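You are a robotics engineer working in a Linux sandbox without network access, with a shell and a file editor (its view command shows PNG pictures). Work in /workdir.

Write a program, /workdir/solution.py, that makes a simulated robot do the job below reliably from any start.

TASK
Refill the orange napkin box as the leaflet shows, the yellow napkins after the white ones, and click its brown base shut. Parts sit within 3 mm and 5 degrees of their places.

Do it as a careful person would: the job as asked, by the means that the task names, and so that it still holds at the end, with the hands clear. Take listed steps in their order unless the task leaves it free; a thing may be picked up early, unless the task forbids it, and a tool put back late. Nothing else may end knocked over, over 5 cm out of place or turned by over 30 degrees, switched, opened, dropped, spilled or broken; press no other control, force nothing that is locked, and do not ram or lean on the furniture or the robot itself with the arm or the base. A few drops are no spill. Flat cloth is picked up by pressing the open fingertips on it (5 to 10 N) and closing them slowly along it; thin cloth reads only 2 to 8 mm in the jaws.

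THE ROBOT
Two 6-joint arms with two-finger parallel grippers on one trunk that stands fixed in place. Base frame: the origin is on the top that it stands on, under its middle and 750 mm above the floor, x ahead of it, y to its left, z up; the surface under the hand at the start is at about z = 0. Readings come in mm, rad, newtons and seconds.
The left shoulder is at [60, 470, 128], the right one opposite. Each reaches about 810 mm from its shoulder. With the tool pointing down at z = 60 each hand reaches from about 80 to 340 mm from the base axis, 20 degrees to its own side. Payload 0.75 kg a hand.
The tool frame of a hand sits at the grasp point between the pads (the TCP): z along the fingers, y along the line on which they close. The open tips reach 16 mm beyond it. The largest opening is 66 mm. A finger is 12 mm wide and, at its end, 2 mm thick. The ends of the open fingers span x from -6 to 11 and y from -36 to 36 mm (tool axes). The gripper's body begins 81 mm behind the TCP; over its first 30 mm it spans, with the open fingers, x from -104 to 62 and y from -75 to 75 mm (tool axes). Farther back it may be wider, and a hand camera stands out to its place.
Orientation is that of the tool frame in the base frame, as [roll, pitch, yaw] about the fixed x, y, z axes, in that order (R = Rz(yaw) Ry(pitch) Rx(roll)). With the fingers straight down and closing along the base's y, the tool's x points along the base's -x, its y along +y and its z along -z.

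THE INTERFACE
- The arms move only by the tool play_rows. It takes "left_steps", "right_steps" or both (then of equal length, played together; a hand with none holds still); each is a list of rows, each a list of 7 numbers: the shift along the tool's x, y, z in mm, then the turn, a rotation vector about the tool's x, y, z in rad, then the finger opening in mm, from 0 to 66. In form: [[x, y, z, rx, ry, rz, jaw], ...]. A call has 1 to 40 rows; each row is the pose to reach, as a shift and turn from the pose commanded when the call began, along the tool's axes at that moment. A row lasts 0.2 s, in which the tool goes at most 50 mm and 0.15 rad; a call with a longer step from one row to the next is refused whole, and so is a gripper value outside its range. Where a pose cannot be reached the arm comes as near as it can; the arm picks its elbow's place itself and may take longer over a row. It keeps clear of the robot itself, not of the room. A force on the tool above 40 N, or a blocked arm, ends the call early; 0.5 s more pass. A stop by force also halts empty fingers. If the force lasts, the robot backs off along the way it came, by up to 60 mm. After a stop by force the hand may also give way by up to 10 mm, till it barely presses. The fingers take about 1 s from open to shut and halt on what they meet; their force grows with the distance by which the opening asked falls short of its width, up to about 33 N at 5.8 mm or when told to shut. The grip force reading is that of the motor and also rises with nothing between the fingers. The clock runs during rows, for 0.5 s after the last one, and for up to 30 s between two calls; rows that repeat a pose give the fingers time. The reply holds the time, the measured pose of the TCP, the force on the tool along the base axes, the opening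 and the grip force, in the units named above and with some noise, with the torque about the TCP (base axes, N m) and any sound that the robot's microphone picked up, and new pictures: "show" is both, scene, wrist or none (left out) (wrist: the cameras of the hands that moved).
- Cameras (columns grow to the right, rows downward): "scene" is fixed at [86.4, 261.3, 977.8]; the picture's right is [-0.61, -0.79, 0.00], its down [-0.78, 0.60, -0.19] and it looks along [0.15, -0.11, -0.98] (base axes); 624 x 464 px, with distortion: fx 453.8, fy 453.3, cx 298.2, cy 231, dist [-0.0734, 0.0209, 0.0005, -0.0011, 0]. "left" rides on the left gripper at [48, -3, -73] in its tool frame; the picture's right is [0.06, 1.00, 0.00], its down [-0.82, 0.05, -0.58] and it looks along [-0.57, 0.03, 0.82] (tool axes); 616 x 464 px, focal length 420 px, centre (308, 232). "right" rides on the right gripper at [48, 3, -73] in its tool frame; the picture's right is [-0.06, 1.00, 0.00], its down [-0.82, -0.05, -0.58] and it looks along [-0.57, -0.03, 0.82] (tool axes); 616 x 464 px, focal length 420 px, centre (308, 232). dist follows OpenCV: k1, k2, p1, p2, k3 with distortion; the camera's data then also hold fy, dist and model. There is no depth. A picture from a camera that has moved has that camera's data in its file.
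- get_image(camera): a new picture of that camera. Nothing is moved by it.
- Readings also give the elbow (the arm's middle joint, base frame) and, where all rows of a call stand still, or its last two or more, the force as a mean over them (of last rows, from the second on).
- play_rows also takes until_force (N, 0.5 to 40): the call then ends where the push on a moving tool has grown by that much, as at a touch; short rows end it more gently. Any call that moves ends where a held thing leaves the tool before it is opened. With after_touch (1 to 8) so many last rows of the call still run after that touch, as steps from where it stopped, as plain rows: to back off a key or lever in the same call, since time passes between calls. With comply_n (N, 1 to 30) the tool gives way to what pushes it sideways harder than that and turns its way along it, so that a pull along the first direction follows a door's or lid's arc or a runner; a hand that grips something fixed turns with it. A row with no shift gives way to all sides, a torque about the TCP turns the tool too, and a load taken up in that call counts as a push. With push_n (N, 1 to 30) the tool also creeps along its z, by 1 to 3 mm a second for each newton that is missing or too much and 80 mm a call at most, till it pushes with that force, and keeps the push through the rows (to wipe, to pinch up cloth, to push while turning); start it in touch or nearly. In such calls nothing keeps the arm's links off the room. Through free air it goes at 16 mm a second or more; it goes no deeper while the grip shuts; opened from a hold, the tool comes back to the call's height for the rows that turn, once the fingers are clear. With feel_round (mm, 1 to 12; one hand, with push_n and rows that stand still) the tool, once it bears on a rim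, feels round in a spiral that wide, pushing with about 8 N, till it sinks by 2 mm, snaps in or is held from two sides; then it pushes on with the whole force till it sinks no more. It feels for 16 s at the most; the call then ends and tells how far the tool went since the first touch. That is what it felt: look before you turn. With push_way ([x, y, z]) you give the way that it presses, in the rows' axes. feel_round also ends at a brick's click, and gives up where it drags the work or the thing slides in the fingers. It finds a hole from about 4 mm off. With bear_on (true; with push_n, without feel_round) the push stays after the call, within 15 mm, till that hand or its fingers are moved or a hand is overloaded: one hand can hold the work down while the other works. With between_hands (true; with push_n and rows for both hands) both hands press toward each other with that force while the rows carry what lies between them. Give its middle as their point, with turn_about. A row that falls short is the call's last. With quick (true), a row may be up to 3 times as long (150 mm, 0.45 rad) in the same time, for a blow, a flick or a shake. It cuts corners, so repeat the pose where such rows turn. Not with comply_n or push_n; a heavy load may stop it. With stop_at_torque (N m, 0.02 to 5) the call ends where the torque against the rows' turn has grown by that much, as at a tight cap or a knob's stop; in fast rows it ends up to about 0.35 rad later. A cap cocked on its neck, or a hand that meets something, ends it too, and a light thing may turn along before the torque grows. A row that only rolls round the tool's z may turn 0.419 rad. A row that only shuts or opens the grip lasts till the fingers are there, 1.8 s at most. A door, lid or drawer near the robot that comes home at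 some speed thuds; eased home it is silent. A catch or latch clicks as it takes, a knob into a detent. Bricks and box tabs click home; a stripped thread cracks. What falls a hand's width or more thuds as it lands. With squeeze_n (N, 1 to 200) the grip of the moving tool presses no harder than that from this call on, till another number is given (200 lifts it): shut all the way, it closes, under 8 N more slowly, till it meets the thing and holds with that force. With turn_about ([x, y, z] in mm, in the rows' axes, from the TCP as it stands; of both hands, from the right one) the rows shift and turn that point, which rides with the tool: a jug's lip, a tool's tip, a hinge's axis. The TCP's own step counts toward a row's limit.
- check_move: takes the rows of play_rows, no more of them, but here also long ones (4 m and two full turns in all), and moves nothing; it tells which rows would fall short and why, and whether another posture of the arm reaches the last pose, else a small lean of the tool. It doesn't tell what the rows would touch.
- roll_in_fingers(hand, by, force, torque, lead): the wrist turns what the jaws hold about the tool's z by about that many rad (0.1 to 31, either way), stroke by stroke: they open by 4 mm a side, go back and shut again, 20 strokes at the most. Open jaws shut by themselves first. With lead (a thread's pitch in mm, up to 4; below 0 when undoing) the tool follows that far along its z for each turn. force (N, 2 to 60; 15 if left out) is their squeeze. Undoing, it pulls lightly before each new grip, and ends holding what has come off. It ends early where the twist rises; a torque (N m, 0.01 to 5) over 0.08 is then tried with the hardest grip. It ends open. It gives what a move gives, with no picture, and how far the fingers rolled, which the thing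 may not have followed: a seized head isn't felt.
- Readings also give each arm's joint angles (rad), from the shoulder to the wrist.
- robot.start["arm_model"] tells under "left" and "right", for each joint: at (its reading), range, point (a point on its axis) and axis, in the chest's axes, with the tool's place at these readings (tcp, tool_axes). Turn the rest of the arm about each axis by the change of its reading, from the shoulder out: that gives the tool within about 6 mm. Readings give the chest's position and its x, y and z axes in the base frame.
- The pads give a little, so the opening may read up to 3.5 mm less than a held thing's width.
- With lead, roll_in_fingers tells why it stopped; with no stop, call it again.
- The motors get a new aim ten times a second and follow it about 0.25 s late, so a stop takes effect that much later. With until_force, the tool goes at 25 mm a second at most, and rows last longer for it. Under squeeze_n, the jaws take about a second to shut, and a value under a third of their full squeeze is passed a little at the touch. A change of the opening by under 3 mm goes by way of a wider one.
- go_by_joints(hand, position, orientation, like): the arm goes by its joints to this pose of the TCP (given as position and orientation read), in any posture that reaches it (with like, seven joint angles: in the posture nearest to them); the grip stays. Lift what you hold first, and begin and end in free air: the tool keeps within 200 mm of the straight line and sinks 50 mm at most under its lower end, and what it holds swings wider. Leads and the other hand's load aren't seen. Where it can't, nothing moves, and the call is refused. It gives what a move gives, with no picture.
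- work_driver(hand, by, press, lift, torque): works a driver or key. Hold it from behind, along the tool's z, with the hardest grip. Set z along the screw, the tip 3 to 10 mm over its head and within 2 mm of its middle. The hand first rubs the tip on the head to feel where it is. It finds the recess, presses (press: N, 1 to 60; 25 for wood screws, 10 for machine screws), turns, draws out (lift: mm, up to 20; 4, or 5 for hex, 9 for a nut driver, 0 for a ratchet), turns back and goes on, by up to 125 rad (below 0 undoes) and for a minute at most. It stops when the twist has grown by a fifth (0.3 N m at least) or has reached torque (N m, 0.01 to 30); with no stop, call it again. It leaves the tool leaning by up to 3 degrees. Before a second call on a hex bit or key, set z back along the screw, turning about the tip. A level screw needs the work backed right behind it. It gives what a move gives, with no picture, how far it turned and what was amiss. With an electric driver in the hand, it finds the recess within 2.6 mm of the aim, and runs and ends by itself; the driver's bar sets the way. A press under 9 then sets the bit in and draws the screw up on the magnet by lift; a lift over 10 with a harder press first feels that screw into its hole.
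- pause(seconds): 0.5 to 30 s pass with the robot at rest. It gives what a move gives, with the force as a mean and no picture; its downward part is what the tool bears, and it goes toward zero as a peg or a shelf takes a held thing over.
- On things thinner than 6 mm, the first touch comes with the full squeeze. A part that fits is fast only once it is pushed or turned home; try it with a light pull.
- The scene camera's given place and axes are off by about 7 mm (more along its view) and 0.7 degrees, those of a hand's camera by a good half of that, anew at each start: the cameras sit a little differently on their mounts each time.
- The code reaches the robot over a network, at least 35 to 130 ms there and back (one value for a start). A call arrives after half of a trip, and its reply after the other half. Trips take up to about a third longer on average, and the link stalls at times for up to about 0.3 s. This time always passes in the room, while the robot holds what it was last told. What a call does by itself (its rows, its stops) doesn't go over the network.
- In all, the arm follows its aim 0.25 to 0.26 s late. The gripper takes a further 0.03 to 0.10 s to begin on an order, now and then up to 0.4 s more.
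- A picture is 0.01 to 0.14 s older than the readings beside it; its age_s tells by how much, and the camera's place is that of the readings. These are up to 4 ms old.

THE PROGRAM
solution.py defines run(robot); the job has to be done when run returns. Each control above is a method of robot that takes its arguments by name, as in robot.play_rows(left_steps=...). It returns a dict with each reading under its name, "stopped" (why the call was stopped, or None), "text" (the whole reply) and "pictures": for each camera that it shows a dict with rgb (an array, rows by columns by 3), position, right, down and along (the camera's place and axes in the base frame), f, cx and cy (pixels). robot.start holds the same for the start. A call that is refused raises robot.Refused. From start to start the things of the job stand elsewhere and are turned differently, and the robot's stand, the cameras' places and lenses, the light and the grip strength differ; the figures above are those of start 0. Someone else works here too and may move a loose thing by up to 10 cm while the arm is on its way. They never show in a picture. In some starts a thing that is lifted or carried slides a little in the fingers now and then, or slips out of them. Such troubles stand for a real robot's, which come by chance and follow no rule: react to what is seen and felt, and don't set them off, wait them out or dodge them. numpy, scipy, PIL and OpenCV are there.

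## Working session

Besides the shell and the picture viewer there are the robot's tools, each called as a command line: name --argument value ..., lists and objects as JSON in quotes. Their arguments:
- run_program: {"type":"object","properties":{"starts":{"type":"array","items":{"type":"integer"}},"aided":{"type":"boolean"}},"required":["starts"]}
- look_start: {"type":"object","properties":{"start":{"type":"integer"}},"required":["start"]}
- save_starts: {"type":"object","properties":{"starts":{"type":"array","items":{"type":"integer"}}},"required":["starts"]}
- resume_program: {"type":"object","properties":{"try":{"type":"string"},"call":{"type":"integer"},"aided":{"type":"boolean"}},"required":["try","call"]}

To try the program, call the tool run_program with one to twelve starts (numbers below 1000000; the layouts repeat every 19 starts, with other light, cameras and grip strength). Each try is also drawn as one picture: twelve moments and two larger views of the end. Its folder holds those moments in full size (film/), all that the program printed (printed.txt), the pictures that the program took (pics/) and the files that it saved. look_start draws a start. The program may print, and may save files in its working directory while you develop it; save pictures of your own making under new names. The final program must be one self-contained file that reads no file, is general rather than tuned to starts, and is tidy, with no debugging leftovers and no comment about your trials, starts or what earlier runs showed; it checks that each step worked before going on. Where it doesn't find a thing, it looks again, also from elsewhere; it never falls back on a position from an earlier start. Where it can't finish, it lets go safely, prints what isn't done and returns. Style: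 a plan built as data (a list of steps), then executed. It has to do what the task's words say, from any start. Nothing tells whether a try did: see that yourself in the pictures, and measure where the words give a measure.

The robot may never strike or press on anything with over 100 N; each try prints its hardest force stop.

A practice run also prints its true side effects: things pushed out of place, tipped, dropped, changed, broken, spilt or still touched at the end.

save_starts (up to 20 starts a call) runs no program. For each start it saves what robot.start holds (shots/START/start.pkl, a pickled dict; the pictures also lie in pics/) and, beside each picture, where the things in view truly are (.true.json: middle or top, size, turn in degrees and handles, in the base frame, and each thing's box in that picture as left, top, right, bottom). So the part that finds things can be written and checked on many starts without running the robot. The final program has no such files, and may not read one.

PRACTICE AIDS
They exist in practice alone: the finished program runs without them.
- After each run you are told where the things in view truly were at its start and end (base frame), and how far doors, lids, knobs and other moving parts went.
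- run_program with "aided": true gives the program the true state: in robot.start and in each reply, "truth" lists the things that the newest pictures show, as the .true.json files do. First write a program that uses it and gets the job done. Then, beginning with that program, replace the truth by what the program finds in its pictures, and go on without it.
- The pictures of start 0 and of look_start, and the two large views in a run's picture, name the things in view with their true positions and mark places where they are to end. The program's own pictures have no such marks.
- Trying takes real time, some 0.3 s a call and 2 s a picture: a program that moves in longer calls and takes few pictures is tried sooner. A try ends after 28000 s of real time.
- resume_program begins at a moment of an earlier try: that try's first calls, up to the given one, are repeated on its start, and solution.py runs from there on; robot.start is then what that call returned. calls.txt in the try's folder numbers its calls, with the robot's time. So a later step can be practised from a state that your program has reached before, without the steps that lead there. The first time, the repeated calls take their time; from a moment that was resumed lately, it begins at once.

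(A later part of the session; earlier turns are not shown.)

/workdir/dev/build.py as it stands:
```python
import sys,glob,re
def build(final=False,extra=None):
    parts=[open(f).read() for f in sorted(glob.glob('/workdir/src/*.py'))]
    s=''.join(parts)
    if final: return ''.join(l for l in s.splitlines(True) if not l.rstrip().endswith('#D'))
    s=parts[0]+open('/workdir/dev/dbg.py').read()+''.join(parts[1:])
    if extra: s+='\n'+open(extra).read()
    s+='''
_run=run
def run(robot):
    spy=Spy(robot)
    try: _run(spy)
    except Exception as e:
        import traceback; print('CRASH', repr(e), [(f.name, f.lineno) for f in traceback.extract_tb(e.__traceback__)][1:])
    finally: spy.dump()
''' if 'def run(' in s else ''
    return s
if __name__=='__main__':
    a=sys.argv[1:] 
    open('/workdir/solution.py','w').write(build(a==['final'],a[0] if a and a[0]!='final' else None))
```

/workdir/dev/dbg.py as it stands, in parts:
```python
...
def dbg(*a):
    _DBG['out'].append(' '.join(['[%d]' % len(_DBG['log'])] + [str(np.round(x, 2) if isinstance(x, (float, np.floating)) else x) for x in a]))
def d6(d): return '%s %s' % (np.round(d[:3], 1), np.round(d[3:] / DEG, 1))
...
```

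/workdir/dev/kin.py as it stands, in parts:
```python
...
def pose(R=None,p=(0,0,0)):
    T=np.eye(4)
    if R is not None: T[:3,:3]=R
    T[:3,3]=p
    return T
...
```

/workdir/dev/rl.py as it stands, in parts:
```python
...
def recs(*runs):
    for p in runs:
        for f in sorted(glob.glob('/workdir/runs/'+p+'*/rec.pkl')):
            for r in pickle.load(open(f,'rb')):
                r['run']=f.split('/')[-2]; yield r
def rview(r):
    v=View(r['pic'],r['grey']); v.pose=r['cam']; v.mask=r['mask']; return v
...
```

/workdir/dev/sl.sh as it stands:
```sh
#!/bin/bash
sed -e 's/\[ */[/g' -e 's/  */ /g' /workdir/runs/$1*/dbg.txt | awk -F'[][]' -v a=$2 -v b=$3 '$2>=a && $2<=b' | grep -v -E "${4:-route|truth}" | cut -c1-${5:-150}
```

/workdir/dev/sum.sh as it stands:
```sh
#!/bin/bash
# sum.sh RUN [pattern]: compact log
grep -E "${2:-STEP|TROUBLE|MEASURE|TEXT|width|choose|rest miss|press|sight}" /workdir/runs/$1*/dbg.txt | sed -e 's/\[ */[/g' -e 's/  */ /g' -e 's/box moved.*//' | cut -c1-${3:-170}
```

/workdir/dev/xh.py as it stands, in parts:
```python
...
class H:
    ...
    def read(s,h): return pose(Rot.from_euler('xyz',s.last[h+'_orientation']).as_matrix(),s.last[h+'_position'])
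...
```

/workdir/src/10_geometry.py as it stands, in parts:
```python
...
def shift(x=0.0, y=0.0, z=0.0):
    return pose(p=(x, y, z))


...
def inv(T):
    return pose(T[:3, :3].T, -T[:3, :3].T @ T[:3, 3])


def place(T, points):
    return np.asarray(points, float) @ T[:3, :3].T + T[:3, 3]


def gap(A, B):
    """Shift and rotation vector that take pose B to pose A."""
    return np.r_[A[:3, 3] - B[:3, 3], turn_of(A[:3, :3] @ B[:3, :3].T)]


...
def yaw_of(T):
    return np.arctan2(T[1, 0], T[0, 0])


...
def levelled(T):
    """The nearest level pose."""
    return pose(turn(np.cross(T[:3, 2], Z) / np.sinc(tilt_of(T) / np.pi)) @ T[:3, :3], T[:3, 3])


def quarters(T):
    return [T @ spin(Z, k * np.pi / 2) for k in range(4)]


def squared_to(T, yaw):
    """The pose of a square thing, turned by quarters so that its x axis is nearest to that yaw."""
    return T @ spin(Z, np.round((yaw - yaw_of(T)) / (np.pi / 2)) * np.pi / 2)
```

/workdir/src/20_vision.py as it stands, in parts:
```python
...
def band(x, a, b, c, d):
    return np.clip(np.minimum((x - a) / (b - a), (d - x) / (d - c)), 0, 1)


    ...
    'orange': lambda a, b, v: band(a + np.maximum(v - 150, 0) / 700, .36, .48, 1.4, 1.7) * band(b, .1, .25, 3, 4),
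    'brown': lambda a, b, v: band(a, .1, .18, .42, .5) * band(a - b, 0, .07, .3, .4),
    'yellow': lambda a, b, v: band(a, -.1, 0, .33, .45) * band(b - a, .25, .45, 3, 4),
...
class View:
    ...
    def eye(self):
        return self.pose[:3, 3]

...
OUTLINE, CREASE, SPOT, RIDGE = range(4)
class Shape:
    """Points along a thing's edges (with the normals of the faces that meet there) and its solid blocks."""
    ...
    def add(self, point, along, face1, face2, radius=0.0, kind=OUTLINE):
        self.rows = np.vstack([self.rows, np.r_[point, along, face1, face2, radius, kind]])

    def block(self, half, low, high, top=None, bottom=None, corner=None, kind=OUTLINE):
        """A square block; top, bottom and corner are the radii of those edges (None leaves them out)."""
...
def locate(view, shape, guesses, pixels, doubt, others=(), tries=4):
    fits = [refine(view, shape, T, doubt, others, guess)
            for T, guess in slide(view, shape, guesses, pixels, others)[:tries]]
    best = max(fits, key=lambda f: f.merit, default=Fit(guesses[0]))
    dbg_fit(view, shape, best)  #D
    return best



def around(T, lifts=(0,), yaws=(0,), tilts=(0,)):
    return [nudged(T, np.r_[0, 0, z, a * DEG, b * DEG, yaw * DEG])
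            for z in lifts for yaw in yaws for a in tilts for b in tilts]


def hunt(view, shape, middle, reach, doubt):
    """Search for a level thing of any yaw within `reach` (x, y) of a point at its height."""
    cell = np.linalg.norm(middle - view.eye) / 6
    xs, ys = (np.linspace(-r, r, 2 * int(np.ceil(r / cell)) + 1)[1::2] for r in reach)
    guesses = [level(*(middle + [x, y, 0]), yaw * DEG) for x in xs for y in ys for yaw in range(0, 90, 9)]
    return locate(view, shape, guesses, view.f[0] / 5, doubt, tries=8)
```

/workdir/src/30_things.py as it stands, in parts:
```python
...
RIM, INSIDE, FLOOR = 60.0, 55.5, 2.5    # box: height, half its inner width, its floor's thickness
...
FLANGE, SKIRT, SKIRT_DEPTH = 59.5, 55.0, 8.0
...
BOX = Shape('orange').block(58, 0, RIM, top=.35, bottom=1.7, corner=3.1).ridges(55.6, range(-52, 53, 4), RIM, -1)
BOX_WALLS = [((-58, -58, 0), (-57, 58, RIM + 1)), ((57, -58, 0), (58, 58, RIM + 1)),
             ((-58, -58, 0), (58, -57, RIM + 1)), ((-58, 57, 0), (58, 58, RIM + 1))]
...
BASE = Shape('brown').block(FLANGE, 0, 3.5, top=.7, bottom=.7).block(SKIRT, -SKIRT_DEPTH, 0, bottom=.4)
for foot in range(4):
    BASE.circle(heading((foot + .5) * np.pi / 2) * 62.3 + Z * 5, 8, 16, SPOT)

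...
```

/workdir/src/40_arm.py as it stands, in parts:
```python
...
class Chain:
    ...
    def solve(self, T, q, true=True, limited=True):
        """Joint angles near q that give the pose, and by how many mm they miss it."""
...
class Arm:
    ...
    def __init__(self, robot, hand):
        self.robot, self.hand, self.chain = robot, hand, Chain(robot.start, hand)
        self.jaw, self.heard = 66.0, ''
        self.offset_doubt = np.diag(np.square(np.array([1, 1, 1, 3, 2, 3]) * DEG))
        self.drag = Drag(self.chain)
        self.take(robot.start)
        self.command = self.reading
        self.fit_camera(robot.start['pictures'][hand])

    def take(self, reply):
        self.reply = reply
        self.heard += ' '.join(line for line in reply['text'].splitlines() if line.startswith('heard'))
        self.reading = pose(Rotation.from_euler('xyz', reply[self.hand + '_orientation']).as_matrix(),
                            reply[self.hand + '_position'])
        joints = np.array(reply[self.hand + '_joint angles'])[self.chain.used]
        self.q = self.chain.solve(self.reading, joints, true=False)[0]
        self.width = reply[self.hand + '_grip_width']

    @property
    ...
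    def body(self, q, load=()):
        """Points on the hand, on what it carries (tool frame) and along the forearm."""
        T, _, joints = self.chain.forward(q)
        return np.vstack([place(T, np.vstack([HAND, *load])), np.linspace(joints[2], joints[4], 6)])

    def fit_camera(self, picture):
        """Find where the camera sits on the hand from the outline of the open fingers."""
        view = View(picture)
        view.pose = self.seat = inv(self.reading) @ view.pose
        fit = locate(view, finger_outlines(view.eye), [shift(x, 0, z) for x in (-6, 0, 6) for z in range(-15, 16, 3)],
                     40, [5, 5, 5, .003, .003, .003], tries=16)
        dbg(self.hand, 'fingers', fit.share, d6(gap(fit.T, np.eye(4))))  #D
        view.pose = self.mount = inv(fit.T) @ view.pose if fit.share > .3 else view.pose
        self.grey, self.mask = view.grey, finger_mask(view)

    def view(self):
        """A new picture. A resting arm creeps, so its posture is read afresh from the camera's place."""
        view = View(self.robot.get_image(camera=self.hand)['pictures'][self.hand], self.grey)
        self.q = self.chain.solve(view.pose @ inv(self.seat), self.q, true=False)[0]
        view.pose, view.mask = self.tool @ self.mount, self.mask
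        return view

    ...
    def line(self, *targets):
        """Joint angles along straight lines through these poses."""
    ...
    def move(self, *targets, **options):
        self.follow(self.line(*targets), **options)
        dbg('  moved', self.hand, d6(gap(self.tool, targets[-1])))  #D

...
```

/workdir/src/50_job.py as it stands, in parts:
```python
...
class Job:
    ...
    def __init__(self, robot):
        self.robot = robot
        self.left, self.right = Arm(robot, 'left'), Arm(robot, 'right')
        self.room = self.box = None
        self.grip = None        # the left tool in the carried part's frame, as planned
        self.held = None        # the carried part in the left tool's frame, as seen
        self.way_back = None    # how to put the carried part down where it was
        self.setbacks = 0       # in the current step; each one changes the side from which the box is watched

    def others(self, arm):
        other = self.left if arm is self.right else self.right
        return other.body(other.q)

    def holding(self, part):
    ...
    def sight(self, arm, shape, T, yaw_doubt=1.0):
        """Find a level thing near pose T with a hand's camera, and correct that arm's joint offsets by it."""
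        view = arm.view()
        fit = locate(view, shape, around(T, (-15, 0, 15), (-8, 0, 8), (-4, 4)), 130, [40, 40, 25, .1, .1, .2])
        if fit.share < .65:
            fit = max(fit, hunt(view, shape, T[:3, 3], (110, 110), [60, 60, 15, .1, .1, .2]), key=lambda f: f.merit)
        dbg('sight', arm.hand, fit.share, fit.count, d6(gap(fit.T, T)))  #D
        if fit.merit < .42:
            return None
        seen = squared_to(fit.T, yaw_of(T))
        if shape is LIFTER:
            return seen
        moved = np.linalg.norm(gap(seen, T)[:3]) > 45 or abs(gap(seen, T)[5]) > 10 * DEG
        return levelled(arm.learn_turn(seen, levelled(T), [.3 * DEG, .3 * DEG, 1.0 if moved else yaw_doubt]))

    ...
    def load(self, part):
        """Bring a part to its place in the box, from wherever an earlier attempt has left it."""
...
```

```bash
cd /workdir && python3 - <<'E'
import re
p='src/20_vision.py'; s=open(p).read()
s=s.replace("band(a, .1, .18, .42, .5) * band(a - b, 0, .07, .3, .4)","band(a, .05, .11, .42, .5) * band(a - b, .03, .09, .3, .4)")
s=s.replace("    return best\n\n\n\ndef around","    return best\n\n\ndef around")
open(p,'w').write(s)
p='src/30_things.py'; s=open(p).read()
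s=s.replace("+ Z * 5, 8, 16, SPOT)","+ Z * 5, 8, 32, SPOT)")
open(p,'w').write(s)
E
cat > /tmp/e3.py <<'E'
exec(open('/workdir/dev/lib.py').read())
np.set_printoptions(precision=2,suppress=True)
for d in sorted(glob.glob('runs/018*')):
    start,log=pickle.load(open(d+'/log.pkl','rb'))
    def rd(r,h): return pose(Rotation.from_euler('xyz',r[h+'_orientation']).as_matrix(),r[h+'_position'])
    def cp(p): return pose(Rotation.from_matrix(np.column_stack([p['right'],p['down'],p['along']])).as_matrix(),p['position'])
    for h in ('left','right'):
        S0=inv(rd(start,h))@cp(start['pictures'][h]); E=[]
        for i,(n,k,r) in enumerate(log):
            if n=='get_image' and k['camera']==h and h+'_position' in log[i-1][2]:
                E.append(gap(inv(rd(log[i-1][2],h))@cp(r['pictures'][h]),S0)*[1,1,1,57,57,57])
        E=np.array(E); print(d[-7:],h,len(E),np.median(E,0),E.std(0))
print([k for k in r if 'pic' not in k] , [ [k for k in r] for n,k,r in log if n=='get_image'][0])
E
python3 /tmp/e3.py; cat dev/plan19.py | head -30; ls dev
```

```text
start16 left 11 [-0.13 -0.43  0.18  0.01  0.07 -0.03] [0.55 0.45 0.19 0.05 0.04 0.03]
start16 right 39 [ 0.81  1.65 -0.32 -0.04 -0.02 -0.02] [0.14 0.18 0.16 0.05 0.03 0.03]
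start17 left 11 [-0.15  0.14 -0.21 -0.05  0.    0.04] [0.45 0.51 0.21 0.06 0.05 0.03]
start17 right 41 [ 0.97 -1.13 -0.06 -0.03  0.07 -0.03] [0.35 0.17 0.22 0.03 0.04 0.06]
start18 left 11 [ 0.3  -0.29  0.05 -0.01 -0.09 -0.04] [0.55 0.31 0.21 0.04 0.05 0.05]
start18 right 36 [-0.67  0.3   0.17 -0.08  0.01 -0.03] [0.61 0.56 0.14 0.05 0.06 0.03]
start20 left 11 [ 0.06 -0.14  0.21 -0.03  0.    0.  ] [0.55 0.28 0.23 0.05 0.03 0.03]
start20 right 45 [ 0.79 -1.61  0.02 -0.01 -0.08  0.03] [0.31 0.13 0.15 0.04 0.04 0.03]
start33 left 11 [-0.08  0.15 -0.06 -0.05  0.01 -0.02] [0.38 0.53 0.23 0.04 0.04 0.04]
start33 right 50 [-1.44 -1.5   0.18  0.03  0.09 -0.01] [0.19 0.56 0.29 0.04 0.03 0.03]
start34 left 11 [-0.02 -0.17 -0.36 -0.01  0.02 -0.04] [0.42 0.33 0.17 0.04 0.04 0.03]
start34 right 38 [ 0.19 -1.37  0.5  -0.01 -0.04 -0.01] [0.45 0.24 0.23 0.05 0.05 0.04]
['stopped', 'text', 'time_s', 'left_position', 'left_orientation', 'left_contact_force', 'left_torque', 'left_grip_width', 'left_gripper_force', 'left_joint angles', 'left_elbow', 'right_position', 'right_orientation', 'right_contact_force', 'right_torque', 'right_grip_width', 'right_gripper_force', 'right_joint angles', 'right_elbow', "right joints allow a turn about the tool's z of", 'chest position', 'chest axes', 'truth'] ['stopped', 'text', 'taken', 'truth', 'pictures']
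exec(open('/workdir/dev/lib.py').read())
import time
L=pickle.load(open('dev/layouts.pkl','rb'))
rng=np.random.default_rng(int(sys.argv[1]) if len(sys.argv)>1 else 0)
class R: pass
r=R(); r.start=pickle.load(open('shots/0/start.pkl','rb'))
job=Job(r)
for k,(b,by,ba,bay,li,liy,f) in enumerate(L):
    out=[]
    if len(sys.argv)>1: b=np.add(b,heading(rng.uniform(-3.4,.2))*100); by+=rng.uniform(0,90)
    board=squared_to(level(*ba[:2],0,bay*DEG),np.pi/2); job.room=Room(board)
    for part in (Wad('white',0),Wad('yellow',2),Lifter(),Base()):
        job.box=level(*b[:2],0,by*DEG)
        src=[T@STANDING for T in quarters(board@shift(284 if part.floor<10 else 236))[::2]] if isinstance(part,Wad) else quarters(level(*li[:2],8,liy*DEG)) if isinstance(part,Lifter) else [part.tipped(T) for T in quarters(board@shift(z=38))]
        t=time.time()
        try: s,q0,q1=job.choose(part,part.grips,src)
        except Trouble: out.append('FAIL'); continue
        g=[i for i,(G,_) in enumerate(part.grips) if G is job.grip][0]
        out.append('g%d %4.1f/%4.1f %s'%(g,job.room.rate(job.left,part.way_out(s@job.grip))[0],job.room.rate(job.left,[job.box@T@job.grip for T in part.way_in])[0],'%4d %4d>%4d %4d'%(*(q0[3:5]/DEG),*(q1[3:5]/DEG))))
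    print('%2d %3d %4d'%(k,*b[:2]),' |'.join(out[::1]).replace('  ',' '))
an1.py
an10.py
an11.py
an12.py
an2.py
an3.py
an4.py
an5.py
an6.py
an7.py
an8.py
an9.py
build.py
chk.py
dbg.py
drift.py
ev.py
fake.py
fing.py
foot.py
fr.py
fs.py
jl.py
kin.py
land.py
layouts.pkl
lib.py
old_job.py
plan19.py
rec.py
rl.py
sheet.py
show.py
sl.sh
state.py
sum.sh
t1.py
t2.py
t3.py
tab.py
trace.py
vis.py
x1.py
x2.py
x3.py
xh.py
```

```bash
cd /workdir && python3 - <<'E'
def sub(p,*pairs):
    s=open(p).read()
    for a,b in pairs:
        assert s.count(a)==1,(p,a,s.count(a)); s=s.replace(a,b)
    open(p,'w').write(s)
sub('src/40_arm.py',
("        self.jaw, self.heard = 66.0, ''\n","        self.jaw, self.heard, self.partner = 66.0, '', None\n"),
("        self.take(robot.start)\n","        self.read(robot.start)\n"),
("""    def take(self, reply):
        self.reply = reply
        self.heard += ' '.join(line for line in reply['text'].splitlines() if line.startswith('heard'))
""","""    def take(self, reply):
        \"\"\"Note the reply to a move. The resting arm creeps, so its readings are renewed too.\"\"\"
        self.reply = reply
        self.heard += ' '.join(line for line in reply['text'].splitlines() if line.startswith('heard'))
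        self.read(reply)
        self.partner.read(reply)

    def read(self, reply):
"""),
("view.pose = self.seat = inv(self.reading) @ view.pose","view.pose = inv(self.reading) @ view.pose"),
("""        \"\"\"A new picture. A resting arm creeps, so its posture is read afresh from the camera's place.\"\"\"
""",""),
("        self.q = self.chain.solve(view.pose @ inv(self.seat), self.q, true=False)[0]\n",""),
)
sub('src/50_job.py',
("        self.room = self.box = None\n","        self.left.partner, self.right.partner = self.right, self.left\n        self.room = self.box = None\n"),
("""    def others(self, arm):
        other = self.left if arm is self.right else self.right
        return other.body(other.q)
""","""    def others(self, arm):
        return arm.partner.body(arm.partner.q)
"""),
("""        fit = locate(view, shape, around(T, (-15, 0, 15), (-8, 0, 8), (-4, 4)), 130, [40, 40, 25, .1, .1, .2])
        if fit.share < .65:
            fit = max(fit, hunt(view, shape, T[:3, 3], (110, 110), [60, 60, 15, .1, .1, .2]), key=lambda f: f.merit)
""","""        fit = locate(view, shape, around(T, (-15, 0, 15), (-8, 0, 8), (-4, 4)), 130, [40, 40, 25, .1, .1, .2])
        if fit.share < .65:
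            fit = max(fit, hunt(view, shape, T[:3, 3], (110, 110), [60, 60, 15, .1, .1, .2]), key=lambda f: f.merit)
"""),
)
E
cat > /tmp/e4.py <<'E'
exec(open('/workdir/dev/rl.py').read())
np.set_printoptions(precision=1,suppress=True)
COVERED = Shape('orange').block(58, 0, RIM - 3, top=0, kind=CREASE)
COVERED=Shape('orange').block(58,0,RIM-3,bottom=1.7,corner=3.1)
for T in quarters(np.eye(4)):
    for u in range(-52,53,4): COVERED.add(place(T,(58,u,RIM-2.2)),T[:3,1],Z,T[:3,0],0,CREASE)
COVERED.solids.append(((-58,-58,RIM),(58,58,RIM+4)))
ims=[]
for r in recs('018_start33'):
    if r['call']>200 and r['kind'] in('sight','measure'):
        v=rview(r); T=r.get('source') if r['kind']=='sight' else r['box']
        out=[]
        for S in (BOX,COVERED):
            fit=locate(v,S,around(T,(-15,0,15),(-8,0,8),(-4,4)),130,[40,40,25,.1,.1,.2]); out.append((round(fit.share,2),int(fit.count),round(fit.merit,2),gap(fit.T,T)*[1,1,1,57,57,57]))
        up=shift(z=RIM); fit=locate(v,BASE,around(T@up,(-15,0,15),(-8,0,8),(-4,4)),130,[40,40,25,.1,.1,.2]); out.append((round(fit.share,2),int(fit.count),round(fit.merit,2),gap(fit.T@inv(up),T)*[1,1,1,57,57,57]))
        print(r['call'],r['kind'],*[' '.join(map(str,o)) for o in out],sep=' | ')
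E
python3 /tmp/e4.py | sed 's/  */ /g'
```

```text
203 | measure | 0.31 52 0.25 [ 78.3 -26.1 -57.1 0.6 3.8 -0.1] | 0.55 76 0.48 [ 0.7 -0.5 -1.2 -0.7 -2. -0.2] | 0.77 189 0.73 [-6.2 2. 5.1 1.6 4. -0.3]
215 | measure | 0.18 30 0.13 [ 90.2 -18. -50.3 3. -7.2 0.8] | 0.74 101 0.66 [ 3.5 7.7 -0.7 -0.7 -1.8 0.2] | 0.82 200 0.77 [-2.5 9.7 5.7 1.5 3.7 0.3]
223 | measure | 0.19 31 0.14 [ 91.8 -21.3 -43. 5.4 -4.4 -0.1] | 0.81 111 0.73 [ 2.6 6.3 -1.7 -0.7 -1.7 -0.3] | 0.82 200 0.77 [-3.3 8.2 4.7 1.4 3.6 -0.3]
231 | measure | 0.24 37 0.18 [ 89.8 -30.8 -52. 4.9 -4.4 -3.6] | 0.78 107 0.7 [ 0.9 -0. -0.7 -0.2 -0.6 -0.5] | 0.82 200 0.77 [ 1.6 -0.7 1.6 -0.2 -0.6 -0.6]
239 | measure | 0.22 32 0.16 [ 94.2 -39.2 -38.8 -5.3 -3.6 1.8] | 0.71 98 0.64 [ 0.1 -0. -1. 0.1 -0.5 -0.1] | 0.78 190 0.73 [ 0.5 -0.6 0.4 -0.2 -0.5 -0. ]
246 | sight | 0.23 41 0.17 [-33.3 -90.5 -34.1 5.8 -2.8 -1.8] | 1.0 82 0.87 [ 0.7 -3.1 1.7 0.3 -0.2 0.1] | 0.89 240 0.85 [ 0.8 -3.3 1.8 0.1 -0.4 0. ]
254 | sight | 0.24 53 0.2 [ 4.6 -19.6 2. 0.7 -0.8 -0.2] | 0.75 80 0.65 [ 4.4 -19.8 2.3 0.3 -0.6 -0.2] | 0.84 198 0.79 [ 4.3 -19.8 2.1 0.1 -0.2 -0. ]
257 | sight | 0.57 82 0.5 [ 71.5 -76.2 1.3 0.2 -0.3 -0.1] | 0.58 79 0.5 [ 73.8 -72.9 -6. 9.5 -7.8 -0.6] | 0.19 36 0.14 [ 59.2 -71.4 -26.7 -7.1 -1.3 -1.4]
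260 | sight | 0.38 74 0.32 [-1.6 5.2 1.2 0.4 0.1 0.1] | 0.86 118 0.78 [-1.6 4.7 2.2 -0.3 0.6 0.3] | 0.79 193 0.75 [-1.6 5.1 1. 0. -0.1 0.2]
267 | sight | 0.25 43 0.2 [-30.4 -78.8 -50. 5.2 -2.5 -0.1] | 1.0 82 0.87 [-1.4 2.7 0.6 -1.2 0.8 0.2] | 0.77 209 0.73 [-1.1 3.6 0.4 -0.7 0.5 0.3]
275 | sight | 0.25 54 0.2 [ 4.2 -19.8 0.9 0.5 -0.5 -0.2] | 0.75 81 0.65 [ 4. -20. 1.3 0.2 -0.3 -0.1] | 0.83 196 0.78 [ 4. -20. 1. 0. -0. 0.1]
278 | sight | 0.58 82 0.5 [ 70. -70.1 0.1 0.1 -0. 0.1] | 0.77 106 0.7 [ 70.2 -70. 0.5 0.3 -1. -0.1] | 0.87 160 0.81 [ 70.5 -69.9 -0. 0.1 -0.3 0.1]
281 | sight | 0.37 74 0.32 [-1.3 5.6 0.9 0.1 -0. 0.1] | 0.86 118 0.78 [-1.3 5.2 1.8 -0.4 0.6 0.3] | 0.79 192 0.74 [-1.3 5.5 0.9 -0. -0. 0.1]
288 | sight | 0.22 39 0.17 [-32. -75.7 -50.1 5.1 -2.4 -3. ] | 1.0 82 0.87 [-1.4 2.5 1.1 -1.2 0.7 0.1] | 0.78 210 0.74 [-1.2 3.7 0.2 -0.7 0.6 0.3]
296 | sight | 0.25 54 0.2 [ 3.7 -20.1 1.4 0.4 -0.4 -0.2] | 0.75 81 0.65 [ 3.6 -20.3 1.7 0.2 -0.3 -0.1] | 0.82 195 0.77 [ 3.4 -20.3 1.3 -0. 0.1 0.1]
299 | sight | 0.57 81 0.5 [ 70. -69.9 0.2 -0. 0.1 -0. ] | 0.62 85 0.54 [ 71.9 -68. -4.7 5.3 -2.8 1.1] | 0.85 156 0.79 [ 70.5 -69.7 -0.1 0.1 -0.2 0. ]
302 | sight | 0.38 74 0.32 [-1.7 5.3 1.2 0.4 0.4 0.1] | 0.86 118 0.78 [-1.6 4.8 1.9 -0.4 0.6 0.3] | 0.8 194 0.75 [-1.5 5.1 0.9 -0.1 -0. 0.1]
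```

```bash
cd /workdir && cat > dev/sub.py <<'E'
def sub(p,*pairs):
    p='/workdir/src/'+p; s=open(p).read()
    for a,b in pairs:
        assert s.count(a)==1,(p,a,s.count(a)); s=s.replace(a,b)
    open(p,'w').write(s)
E
python3 - <<'E'
exec(open('/workdir/dev/sub.py').read())
sub('30_things.py',("BOX_WALLS = [","""COVERED_BOX = (Shape('orange').block(58, 0, RIM - 2.2, bottom=1.7, corner=3.1)
               .block(58, 0, RIM - 2.2, top=0, kind=SPOT).block(FLANGE, RIM, RIM + 3.5))
BOX_WALLS = ["""))
s=open('/workdir/src/20_vision.py').read().rstrip('\n')+'''


def find_near(view, shape, T):
    """Search for a level thing that should be at pose T, but may have been moved."""
    fit = locate(view, shape, around(T, (-15, 0, 15), (-8, 0, 8), (-4, 4)), 130, [40, 40, 25, .1, .1, .2])
    if fit.share < .65:
        fit = max(fit, hunt(view, shape, T[:3, 3], (110, 110), [60, 60, 15, .1, .1, .2]), key=lambda f: f.merit)
    return fit
'''
open('/workdir/src/20_vision.py','w').write(s)
sub('50_job.py',("""        fit = locate(view, shape, around(T, (-15, 0, 15), (-8, 0, 8), (-4, 4)), 130, [40, 40, 25, .1, .1, .2])
        if fit.share < .65:
            fit = max(fit, hunt(view, shape, T[:3, 3], (110, 110), [60, 60, 15, .1, .1, .2]), key=lambda f: f.merit)
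""","""        fit = find_near(view, shape, T)
        if shape is BOX and fit.share < .65:
            covered = find_near(view, COVERED_BOX, T)
            dbg('covered', covered.share, covered.count, d6(gap(covered.T, T)))  #D
            if covered.merit > max(fit.merit + .1, .5):
                return levelled(squared_to(covered.T, yaw_of(T)))
"""))
E
cat > /tmp/e4.py <<'E'
exec(open('/workdir/dev/rl.py').read())
np.set_printoptions(precision=1,suppress=True)
for r in recs('018_start33'):
    if r['call']>200 and r['kind'] in('sight','measure'):
        v=rview(r); T=r.get('source') if r['kind']=='sight' else r['box']
        out=[]
        for S in (BOX,COVERED_BOX):
            fit=find_near(v,S,T); out.append((round(fit.share,2),int(fit.count),round(fit.merit,2),gap(squared_to(fit.T,yaw_of(T)),T)*[1,1,1,57,57,57]))
        print(r['call'],r['kind'],*[' '.join(map(str,o)) for o in out],sep=' | ')
E
python3 /tmp/e4.py | sed 's/  */ /g'
```

```text
203 | measure | 0.31 52 0.25 [ 78.3 -26.1 -57.1 0.6 3.8 -0.1] | 0.61 70 0.53 [ 2.2 -2.6 1. -3.9 -3.5 1.1]
215 | measure | 0.36 71 0.31 [3.1 7.8 0.7 0.3 0.2 0.3] | 0.83 71 0.71 [3.1 7.8 0.7 0.4 0.2 0.3]
223 | measure | 0.37 73 0.32 [ 2.2 6.3 -0.5 0.4 0.1 -0.3] | 0.86 73 0.74 [ 2.1 6.4 -0.4 0.6 0.4 -0.3]
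231 | measure | 0.36 70 0.31 [ 0.9 -0. -0.4 0.2 -0.4 -0.6] | 0.81 69 0.69 [ 1. -0.1 -0.9 -0.2 -1. -0.6]
239 | measure | 0.33 65 0.28 [ 0.2 -0.1 -0.9 0.1 -0.6 -0.1] | 0.77 66 0.65 [ 0.3 -0. -1.5 -0.2 -1.4 -0.2]
246 | sight | 0.27 39 0.21 [ -37.1 -102.4 -23.1 -2.5 1.2 0.2] | 0.98 55 0.81 [ 0.7 -3. 1.7 0.4 -0.2 0. ]
254 | sight | 0.24 53 0.2 [ 4.6 -19.6 2. 0.7 -0.8 -0.2] | 1.0 53 0.82 [ 4.6 -19.6 2. 0.7 -0.8 -0.2]
257 | sight | 0.57 82 0.5 [ 71.5 -76.2 1.3 0.2 -0.4 -0.1] | 0.95 82 0.83 [ 71.6 -76.1 1.2 0.2 -0.5 -0.1]
260 | sight | 0.38 74 0.32 [-1.6 5.2 1.2 0.4 0.1 0.1] | 0.86 74 0.74 [-1.6 5.2 1.2 0.4 0.1 0.1]
267 | sight | 0.25 56 0.2 [-1. 3.5 0.6 0.7 -0. 0.1] | 1.0 56 0.82 [-1. 3.4 0.6 0.5 0. 0.1]
275 | sight | 0.25 54 0.2 [ 4.2 -19.8 0.9 0.5 -0.5 -0.2] | 1.0 54 0.82 [ 4.2 -19.8 0.9 0.5 -0.5 -0.2]
278 | sight | 0.58 82 0.5 [ 70. -70.1 0.1 0.1 -0. 0.1] | 0.96 82 0.83 [ 70.1 -70.1 0. 0.1 -0.2 0. ]
281 | sight | 0.37 74 0.32 [-1.3 5.6 0.9 0.1 -0. 0.1] | 0.86 74 0.74 [-1.3 5.6 0.9 0.1 -0. 0.1]
288 | sight | 0.25 56 0.2 [-1.1 3.7 0.3 0.8 0.1 0.1] | 1.0 56 0.82 [-1.1 3.6 0.4 0.7 0.1 0.1]
296 | sight | 0.31 40 0.24 [ -38. -128.4 -1.1 0.3 0.1 0.2] | 1.0 54 0.82 [ 3.7 -20.1 1.4 0.4 -0.4 -0.1]
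299 | sight | 0.57 81 0.5 [ 70.1 -69.9 0.1 0. -0. -0. ] | 0.95 81 0.83 [ 70.1 -69.9 0. 0.1 -0.2 -0. ]
302 | sight | 0.38 74 0.32 [-1.7 5.3 1.2 0.4 0.4 0.1] | 0.87 74 0.75 [-1.7 5.3 1.2 0.4 0.4 0.1]
```

```bash
cd /workdir && dev/sum.sh 018_start17 "STEP|TROUBLE|sight|rack|^.... wad|lifter 0|base 0" | head -40; echo; dev/sum.sh 018_start20 "STEP|TROUBLE|MEASURE|rest miss|dab" | head -60
```

```text
[0] STEP find the orange box and the refill board
[5] sight right 1.0 196.0 [-0.3 -31.5 -9.4] [-2.8 2.4 0.4]
[8] sight left 0.86 155.46 [12. 7.3 -8. ] [3.2 0.2 1. ]
[8] STEP lay the first white wad in the box
[11] rack 0.69 56.06 [279.9 -1.9 59.9]
[16] sight right 0.92 208.0 [-4.8 4.8 -2.1] [-0.5 -0.2 0.3]
[19] wad 0.81 66.24 [-0.7 2. -6.2] [-0.8 -0.1 -0.2]
[53] STEP lay the second white wad in the box
[57] rack 0.68 55.15 [328.2 -2.4 59. ]
[60] sight right 0.87 195.42 [1. -0.4 -0.6] [-0.1 -0.2 0. ]
[63] wad 0.84 92.9 [-1.3 0.1 -4.8] [-0.9 -0.2 -0.2]
[83] STEP lay the yellow wad in the box
[88] rack 0.95 78.0 [231.8 -0.3 61.2]
[91] sight right 0.84 189.88 [0.2 -0.2 0.3] [0. 0. -0.]
[94] wad 0.89 98.0 [0.8 -0.8 -3.8] [-0.8 0.1 -0.5]
[116] STEP lay the lifter plate on the wads
[121] sight left 1.0 178.0 [0.6 -12.8 4.4] [-0.3 0.1 -15.4]
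[125] sight right 0.99 197.0 [1.4 0.8 5.9] [0.5 0.3 0.1]
[128] lifter 0.9 161.65 [-0.8 -5. -2.4] [-0.3 -0.3 0.3]
[156] STEP set the brown base on the box
[161] sight left 0.89 159.7 [-0.2 0.1 1.2] [-0.1 -0. -0.1]
[164] sight right 1.0 225.0 [0.7 -3.2 -3.6] [0.2 -0.1 -0.3]
[167] base 0.78 145.25 [-1.5 -9.1 6. ] [-0.8 0.1 0.1]
[193] STEP click the base shut
[205] STEP move the hands clear

[0] STEP find the orange box and the refill board
[8] STEP lay the first white wad in the box
[36] rest miss [-2.2 0.7 0.3] [-0.1 -0.1 -0.1]
[39] rest miss [0.6 0.3 0.9] [0. -0.2 -0. ]
[44] MEASURE 0.88 1.0 58.0 [-3.1 0.1 -0.1] [-0. -0. -0.] 
[50] dab [3.1 -0.1 0. ] [-1. -1.8 -3.5] [0.0, 2.8, 6.7]
[54] MEASURE 0.89 1.0 56.0 [-0.1 -0.3 -0.1] [0.1 -0.1 -0. ] 
[54] STEP lay the second white wad in the box
[76] rest miss [0.7 0.8 0.3] [-0.1 -0. 0. ]
[79] rest miss [-0.5 -0.7 1.9] [-0.1 -0.1 0.1]
[84] MEASURE 0.85 1.0 66.0 [-3.1 -1. -0.1] [-0. -0. 0.] 
[90] dab [3.1 1. 0. ] [-1. -1.7 -3.5] [2.0, 1.8, 9.4]
[94] MEASURE 0.86 1.0 64.0 [-0.2 0.2 -0.1] [0.1 -0.1 0. ] 
[94] STEP lay the yellow wad in the box
[118] rest miss [0.2 0.9 1.5] [-0.2 -0.3 0.5]
[121] rest miss [-0.2 -0.1 1.6] [-0.2 0.2 -0.2]
[126] MEASURE 0.98 1.0 72.0 [-2.2 0.4 -0.1] [0. 0. -0.8] 
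[132] dab [2.2 -0.4 0. ] [-0.9 -1.6 -3.5] [3.0, 3.8, 9.4]
[136] MEASURE 0.99 1.0 70.0 [0.1 -0.8 -0.1] [0.1 -0. -0.2] 
[136] STEP lay the lifter plate on the wads
[160] rest miss [-1. 0.9 -0.5] [0.2 0.2 -1.9]
[163] rest miss [-0.4 1.9 0.1] [0.1 0. -0.1]
[166] rest miss [-0.4 1.4 0.5] [0.3 0.1 0.2]
[170] MEASURE 0.94 0.83 103.31 [-0.8 2.2 0. ] [0.3 0.1 -0.1] 
[181] MEASURE 0.95 0.84 98.7 [1.6 -3.1 -0. ] [0.3 0.3 -0.2] 
[189] MEASURE 0.96 0.82 98.01 [0.6 -3.5 0. ] [0.4 0.1 -0. ] 
[197] MEASURE 0.95 0.79 92.86 [2. -3.2 0. ] [0.3 0.3 -0.2] 
[205] MEASURE 0.96 0.85 102.43 [1.1 1.3 0. ] [0.2 0.1 0. ] 
[205] STEP set the brown base on the box
[240] MEASURE 1.0 0.9 140.0 [-0.5 0.2 1. ] [-0.3 -0.4 0.2] 
[240] STEP click the base shut
[253] MEASURE 0.98 0.93 141.0 [-0.5 0.2 -0.2] [-0.5 -0.5 0.1] 
[253] STEP move the hands clear
```

```bash
cd /workdir && cat > dev/moved.py <<'E'
# moved.py RUNS: when did things that should stand still move (aided logs)
import sys,glob,pickle,numpy as np
for d in [d for p in sys.argv[1:] for d in sorted(glob.glob('/workdir/runs/'+p+'*'))]:
    start,log=pickle.load(open(d+'/log.pkl','rb')); last={}; out=[]
    for i,r in enumerate([start]+[x[2] for x in log]):
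        for t in r.get('truth') or []:
            if 'centre' not in t or any(n in t['name'] for n in('wad','lifter plate','brown')): continue
            c=np.r_[t['centre'],t['yaw']]
            if t['name'] in last and np.abs(c-last[t['name']][1]).max()>(4.5 if 'orange' in t['name'] else 1.5): out.append('%s c%d-%d %s'%(t['name'][:12],last[t['name']][0],i,(c-last[t['name']][1]).round().astype(int).tolist()))
            last[t['name']]=i,c
    print(d.split('/')[-1],'; '.join(out))
E
python3 dev/moved.py 015 016 017 018; dev/sl.sh 018_start20 170 205 "route|truth (w|y|b)" 130 | grep -v "swing\|go " | head -50
```

```text
[170] MEASURE 0.94 0.83 103.31 [-0.8 2.2 0. ] [0.3 0.1 -0.1] box moved [-0. -0. -0.1] [-0.2 -0. 0. ]
[170] truth lifter plate rel [-1. 2. 51.] yaw 0.0 tilt 0 box [275.0, -47.0, 30.0] -104.0
[173] settled left [-0.2 0.2 1.7] [0. -0.1 0.1]
[174] moved right [0.1 -0.7 -0.6] [-0.2 0.1 0.1]
[175] settled right [0.1 -0.9 -0.7] [0. 0.1 -0. ]
[176] moved right [-0.7 -0.2 0. ] [-0.2 0.1 0.1]
[177] moved right [0.8 2.3 -2.9] [0.1 0.4 -0.2]
[178] moved right [1.1 0.7 0.8] [0.2 0.1 0.1]
[179] moved right [-0.2 -0.6 -5.5] [-0.5 0.4 -0. ]
[180] settled right [2. 1.5 -3.3] [-0.3 0.4 -0.1]
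[181] MEASURE 0.95 0.84 98.7 [1.6 -3.1 -0. ] [0.3 0.3 -0.2] box moved [0.2 -0.9 0. ] [0. 0. -0.1]
[181] truth lifter plate rel [1. -4. 51.] yaw 0.0 tilt 0 box [275.0, -48.0, 30.0] -104.0
[182] moved right [-0.5 0.9 2. ] [0.5 -0.4 0.1]
[183] settled right [0.1 -0.1 0.8] [-0. 0. 0.2]
[184] moved right [-1.5 -1.4 0.7] [-0.1 0.1 -0.1]
[185] moved right [1.7 0.3 1.1] [0.2 -0.1 -0. ]
[186] moved right [-1.1 -1.3 -5.4] [-0.5 0.5 -0. ]
[187] moved right [3.4 0.4 -6.2] [-0.5 0.3 -0.3]
[188] settled right [-0.2 0.3 -4.3] [-0.3 0.6 0.1]
[189] MEASURE 0.96 0.82 98.01 [0.6 -3.5 0. ] [0.4 0.1 -0. ] box moved [0. -0.1 -0.1] [-0. 0. -0.]
[189] truth lifter plate rel [-1. -4. 51.] yaw 0.0 tilt 0 box [275.0, -48.0, 30.0] -104.0
[190] moved right [1.5 0.7 3.9] [0.6 -0.5 -0.2]
[191] settled right [0.7 -0.6 0.2] [0.2 -0. 0. ]
[192] moved right [0.3 1.2 2.4] [0.1 0.1 0.1]
[193] moved right [0.9 0.3 1. ] [-0. -0.2 0.1]
[194] moved right [-0.3 -0.2 -5.4] [-0.3 0.4 -0.3]
[195] moved right [1.4 0.8 -6.1] [-0.7 0.2 -0.5]
[196] settled right [0.8 1.7 -5.7] [-0.6 0.8 -0.2]
[197] MEASURE 0.95 0.79 92.86 [2. -3.2 0. ] [0.3 0.3 -0.2] box moved [-0.1 0. 0.3] [0.1 0.1 -0. ]
[197] truth lifter plate rel [1. -4. 51.] yaw -1.0 tilt 0 box [275.0, -48.0, 30.0] -104.0
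[198] moved right [2.1 -1.6 5.3] [0.6 -0.7 -0.1]
[199] settled right [-1.5 -0.5 0.6] [-0. 0. -0.]
[200] moved right [0.8 -1.8 0.9] [-0. 0.2 0.1]
[201] moved right [-0.1 -0.2 0.7] [-0.2 -0. 0. ]
[202] moved right [-0.1 2.2 -5.7] [-0.4 0.1 -0.1]
[203] moved right [1.7 -0.8 -6.1] [-0.6 0.3 -0.2]
[204] settled right [1.4 -0. -6. ] [-0.5 0.7 -0.2]
[205] MEASURE 0.96 0.85 102.43 [1.1 1.3 0. ] [0.2 0.1 0. ] box moved [0. 0.4 0.2] [0. -0.1 0. ]
[205] truth lifter plate rel [1. 1. 51.] yaw 0.0 tilt 0 box [275.0, -48.0, 30.0] -104.0
[205] STEP set the brown base on the boxTraceback (most recent call last):
  File "/workdir/dev/moved.py", line 8, in <module>
    c=np.r_[t['centre'],t['yaw']]
                        ~^^^^^^^
KeyError: 'yaw'
```

```bash
cd /workdir && sed -i "s/c=np.r_\[t\['centre'\],t\['yaw'\]\]/c=np.r_[t['centre'],t.get('yaw',0)]/" dev/moved.py && python3 dev/moved.py 015 016 017 018; cat dev/trace.py | head -20; python3 dev/trace.py 018_start20; python3 dev/trace.py 018_start33
```

```text
015_start3 
015_start6 
015_start8 
015_start9 orange napki c190-191 [1, -5, 0, -1]
016_start0 
016_start11 
016_start3 
016_start4 
016_start8 
016_start9 orange napki c156-157 [1, -5, 0, -1]
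017_start12 
017_start13 
017_start14 
017_start15 orange napki c151-152 [-6, 0, 0, 0]
017_start5 
017_start7 
018_start16 
018_start17 refill board c190-191 [3, 17, 0, 0]
018_start18 
018_start20 
018_start33 orange napki c210-211 [3, 7, 0, 0]; orange napki c218-219 [2, 7, 0, 0]
018_start34 
import sys,glob,pickle,re,numpy as np
for d in [d for p in sys.argv[1:] for d in sorted(glob.glob('/workdir/runs/'+p+'*'))]:
    start,log=pickle.load(open(d+'/log.pkl','rb')); last={}; print(d)
    ev={}
    for l in open(d+'/dbg.txt'):
        m=re.match(r'\[(\d+)\] +(STEP|dab|MEASURE|rest miss|hook|press)(.*)',l)
        if m: ev.setdefault(int(m[1]),[]).append(m[2]+re.sub(r' +',' ',re.sub(r'\[ +','[',m[3])).split('box moved')[0][:44] if m[2] in('MEASURE','dab','rest miss') else m[2])
    side=0
    sides={int(m[1]):float(m[2]) for m in re.finditer(r'\[(\d+)\] choose.*side (\S+)',open(d+'/dbg.txt').read())}
    for i,(n,k,r) in enumerate(log):
        side=sides.get(i+1,side)
        T=r.get('truth') or []; now={}
        b=[t for t in T if t['name']=='orange napkin box']
        if b:
            b=b[0]
            for t in T:
                if 'centre' in t and any(n in t['name'] for n in ('wad','lifter')):
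                    e=np.subtract(t['centre'],b['centre'])+[0,0,30]
                    if np.hypot(*e[:2])<8 and e[2]<53 and min(t['tilt'],180-t['tilt'])<4:
                        key=t['name'][0]+(str(int(e[2]>17)) if 'white' in t['name'] else '')
/workdir/runs/018_start20
42 ['l'] box [273.0, -51.0] side -103 {'w0': (0, 3)} 
44 get box [273.0, -51.0] side -103 {} ['MEASURE 0.88 1.0 58.0 [-3.1 0.1 -0.1] [-0. -0. -0.]']
50 ['r'] box [273.0, -49.0] side -103 {'w0': (1, 2)} ['dab [3.1 -0.1 0. ] [-1. -1.8 -3.5] [0.0, 2.8, 6']
51 ['r'] box [273.0, -50.0] side -103 {'w0': (0, 0)} 
54 get box [273.0, -50.0] side -103 {} ['MEASURE 0.89 1.0 56.0 [-0.1 -0.3 -0.1] [0.1 -0.1 -0', 'STEP']
82 ['l'] box [273.0, -50.0] side -103 {'w1': (0, 4)} 
84 get box [273.0, -50.0] side -103 {} ['MEASURE 0.85 1.0 66.0 [-3.1 -1. -0.1] [-0. -0. 0.] ']
90 ['r'] box [274.0, -48.0] side -103 {'w1': (0, 3)} ['dab [3.1 1. 0. ] [-1. -1.7 -3.5] [2.0, 1.8, 9.4']
91 ['r'] box [274.0, -48.0] side -103 {'w1': (0, 0), 'w0': (0, -3)} 
94 get box [274.0, -48.0] side -103 {} ['MEASURE 0.86 1.0 64.0 [-0.2 0.2 -0.1] [0.1 -0.1 0. ', 'STEP']
124 ['l'] box [275.0, -49.0] side -103 {'y': (1, 2)} 
126 get box [275.0, -49.0] side -103 {} ['MEASURE 0.98 1.0 72.0 [-2.2 0.4 -0.1] [0. 0. -0.8] ']
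132 ['r'] box [275.0, -48.0] side -103 {'y': (1, 3)} ['dab [2.2 -0.4 0. ] [-0.9 -1.6 -3.5] [3.0, 3.8, ']
133 ['r'] box [275.0, -48.0] side -103 {'y': (-1, 0)} 
136 get box [275.0, -48.0] side -103 {} ['MEASURE 0.99 1.0 70.0 [0.1 -0.8 -0.1] [0.1 -0. -0.2', 'STEP']
159 ['l'] box [275.0, -47.0] side -14 {'w1': (0, -1), 'w0': (0, -4), 'y': (-1, -1), 'l': (-1, 2)} 
161 ['l'] box [275.0, -47.0] side -14 {'w1': (-1, -1)} 
162 ['l'] box [275.0, -47.0] side -14 {'y': (-1, 0), 'l': (0, 2)} 
165 ['l'] box [275.0, -47.0] side -14 {'l': (-1, 2)} 
170 get box [275.0, -47.0] side -14 {} ['MEASURE 0.94 0.83 103.31 [-0.8 2.2 0. ] [0.3 0.1 -0']
177 ['r'] box [275.0, -48.0] side -14 {'w1': (0, -1), 'w0': (0, -3), 'y': (-1, -1), 'l': (0, -4)} 
178 ['r'] box [275.0, -48.0] side -14 {'l': (1, -4)} 
181 get box [275.0, -48.0] side -14 {} ['MEASURE 0.95 0.84 98.7 [1.6 -3.1 -0. ] [0.3 0.3 -0.']
185 ['r'] box [275.0, -48.0] side -14 {'l': (1, 1)} 
186 ['r'] box [275.0, -48.0] side -14 {'l': (-1, -4)} 
189 get box [275.0, -48.0] side -14 {} ['MEASURE 0.96 0.82 98.01 [0.6 -3.5 0. ] [0.4 0.1 -0.']
193 ['r'] box [275.0, -48.0] side -14 {'l': (2, 2)} 
194 ['r'] box [275.0, -48.0] side -14 {'l': (1, -3)} 
195 ['r'] box [275.0, -48.0] side -14 {'l': (1, -4)} 
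197 get box [275.0, -48.0] side -14 {} ['MEASURE 0.95 0.79 92.86 [2. -3.2 0. ] [0.3 0.3 -0.2']
201 ['r'] box [275.0, -48.0] side -14 {'l': (1, 2)} 
202 ['r'] box [275.0, -48.0] side -14 {'l': (1, 1)} 
205 get box [275.0, -48.0] side -14 {} ['MEASURE 0.96 0.85 102.43 [1.1 1.3 0. ] [0.2 0.1 0. ', 'STEP']
231 ['l'] box [277.0, -50.0] side -104 {'y': (0, -1), 'l': (2, 1)} 
233 ['l'] box [279.0, -53.0] side -104 {'y': (-1, -1), 'l': (1, 2)} 
240 get box [279.0, -53.0] side -104 {} ['MEASURE 1.0 0.9 140.0 [-0.5 0.2 1. ] [-0.3 -0.4 0.2', 'STEP']
247 ['r'] box [280.0, -51.0] side -104 {'w1': (-1, -1), 'w0': (0, -4), 'l': (1, 1)} 
248 ['r'] box [280.0, -52.0] side -104 {'w0': (-1, -3)} ['press']
250 ['r'] box [279.0, -53.0] side -104 {'w1': (0, -1), 'w0': (0, -3), 'l': (1, 2)} ['press']
251 ['r'] box [279.0, -53.0] side -104 {'l': (1, 1)} 
253 get box [279.0, -53.0] side -104 {} ['MEASURE 0.98 0.93 141.0 [-0.5 0.2 -0.2] [-0.5 -0.5 ', 'STEP']
/workdir/runs/018_start33
35 ['l'] box [339.0, -72.0] side -23 {'w0': (-2, 1)} 
37 get box [339.0, -72.0] side -23 {} ['MEASURE 0.84 1.0 39.0 [-2.2 -0.2 0. ] [0. 0. 0.3] ']
44 ['r'] box [339.0, -72.0] side -23 {} ['dab [2.2 0.2 0. ] [-0.7 -1.4 -3.5] [2.6, 2.6, 5']
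45 ['r'] box [339.0, -72.0] side -23 {'w0': (-2, 0)} 
48 get box [339.0, -72.0] side -23 {} ['MEASURE 0.9 1.0 39.0 [-1.9 -0.3 -0. ] [0. 0. 0.2] ']
51 ['r'] box [339.0, -72.0] side -23 {} ['dab [1.9 0.3 0. ] [-0.8 -1.6 -4. ] [2.0, 2.9, 6']
55 get box [340.0, -72.0] side -23 {} ['MEASURE 0.87 1.0 39.0 [-1.5 -0.7 0. ] [0. 0. 0.2] ', 'STEP']
80 ['l'] box [340.0, -72.0] side -23 {'w0': (-2, -1)} 
82 ['l'] box [340.0, -72.0] side -23 {'w1': (-3, 1)} 
84 get box [340.0, -72.0] side -23 {} ['MEASURE 0.84 1.0 45.0 [-2.4 0.2 -0. ] [0. 0. 0.3] ']
91 ['r'] box [340.0, -72.0] side -23 {'w0': (-2, 0), 'w1': (-3, 2)} ['dab [2.4 -0.2 0. ] [-0.7 -1.3 -3.5] [3.4, 2.9, ']
92 ['r'] box [340.0, -72.0] side -23 {'w0': (-2, -1), 'w1': (-3, 0)} 
95 get box [340.0, -72.0] side -23 {} ['MEASURE 0.87 0.99 44.52 [-2. -0.5 0. ] [0. 0.1 0.3]']
98 ['r'] box [340.0, -72.0] side -23 {'w1': (-2, 1)} ['dab [2. 0.5 0. ] [-0.7 -1.5 -4. ] [-0.4, -0.7, ']
99 ['r'] box [340.0, -72.0] side -23 {'w1': (-2, 0)} 
102 get box [340.0, -72.0] side -23 {} ['MEASURE 0.89 1.0 45.0 [-1.8 -0.5 0. ] [-0. -0. 0.4]', 'STEP']
128 ['l'] box [340.0, -72.0] side -23 {'w1': (-3, 1), 'y': (1, -1)} 
130 get box [340.0, -72.0] side -23 {} ['MEASURE 0.93 1.0 49.0 [1.4 -0.4 -0. ] [0. -0. 0.1] ', 'STEP']
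155 ['l'] box [340.0, -72.0] side -23 {'l': (0, 3)} 
158 get box [340.0, -72.0] side -23 {} ['MEASURE 0.89 0.82 101.95 [-1. 2.2 0. ] [0.2 -0. -0.']
165 ['r'] box [340.0, -72.0] side -23 {'w1': (-3, 0), 'l': (-1, 1)} 
169 get box [340.0, -72.0] side -23 {} ['MEASURE 0.9 0.84 103.3 [-1. 0.5 0. ] [0.2 0.1 -0.5]', 'STEP']
192 ['l'] box [341.0, -70.0] side -23 {'w0': (-2, -2), 'y': (1, -2)} 
193 get box [341.0, -70.0] side -23 {'y': (1, -1)} ['hook']
194 ['l'] box [342.0, -70.0] side -23 {'w0': (-2, -1)} 
196 ['l'] box [342.0, -69.0] side -23 {'w0': (-2, -2)} 
203 get box [342.0, -69.0] side -23 {} ['MEASURE 0.96 0.73 130.52 [0.3 -2.7 8.4] [0.8 3.2 -0']
211 ['r'] box [345.0, -62.0] side -23 {'l': (0, 1)} 
212 ['r'] box [345.0, -62.0] side -23 {'w0': (-2, -1)} 
215 get box [345.0, -62.0] side -23 {} ['MEASURE 0.95 0.65 116.21 [2.2 -4.9 10.7] [1.4 1.9 -']
219 ['r'] box [347.0, -55.0] side -23 {'w0': (-2, -2), 'w1': (-3, -1), 'y': (1, -2), 'l': (0, 0)} 
223 get box [347.0, -55.0] side -23 {} ['MEASURE 0.88 0.59 88.98 [-2.3 0.3 4.7] [-0.2 3.8 0.']
227 ['r'] box [348.0, -55.0] side -23 {'l': (-1, 0)} 
231 get box [348.0, -55.0] side -23 {} ['MEASURE 0.87 0.66 119.2 [0.3 -0.2 1.9] [-0.1 -0.5 -', 'STEP']
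237 ['r'] box [348.0, -56.0] side -23 {'w1': (-3, 0), 'y': (1, -1), 'l': (-1, 1)} 
239 get box [348.0, -56.0] side -23 {} ['MEASURE 0.89 0.68 129.71 [3.9 -4.3 6.9] [0.8 -2.2 -']
```

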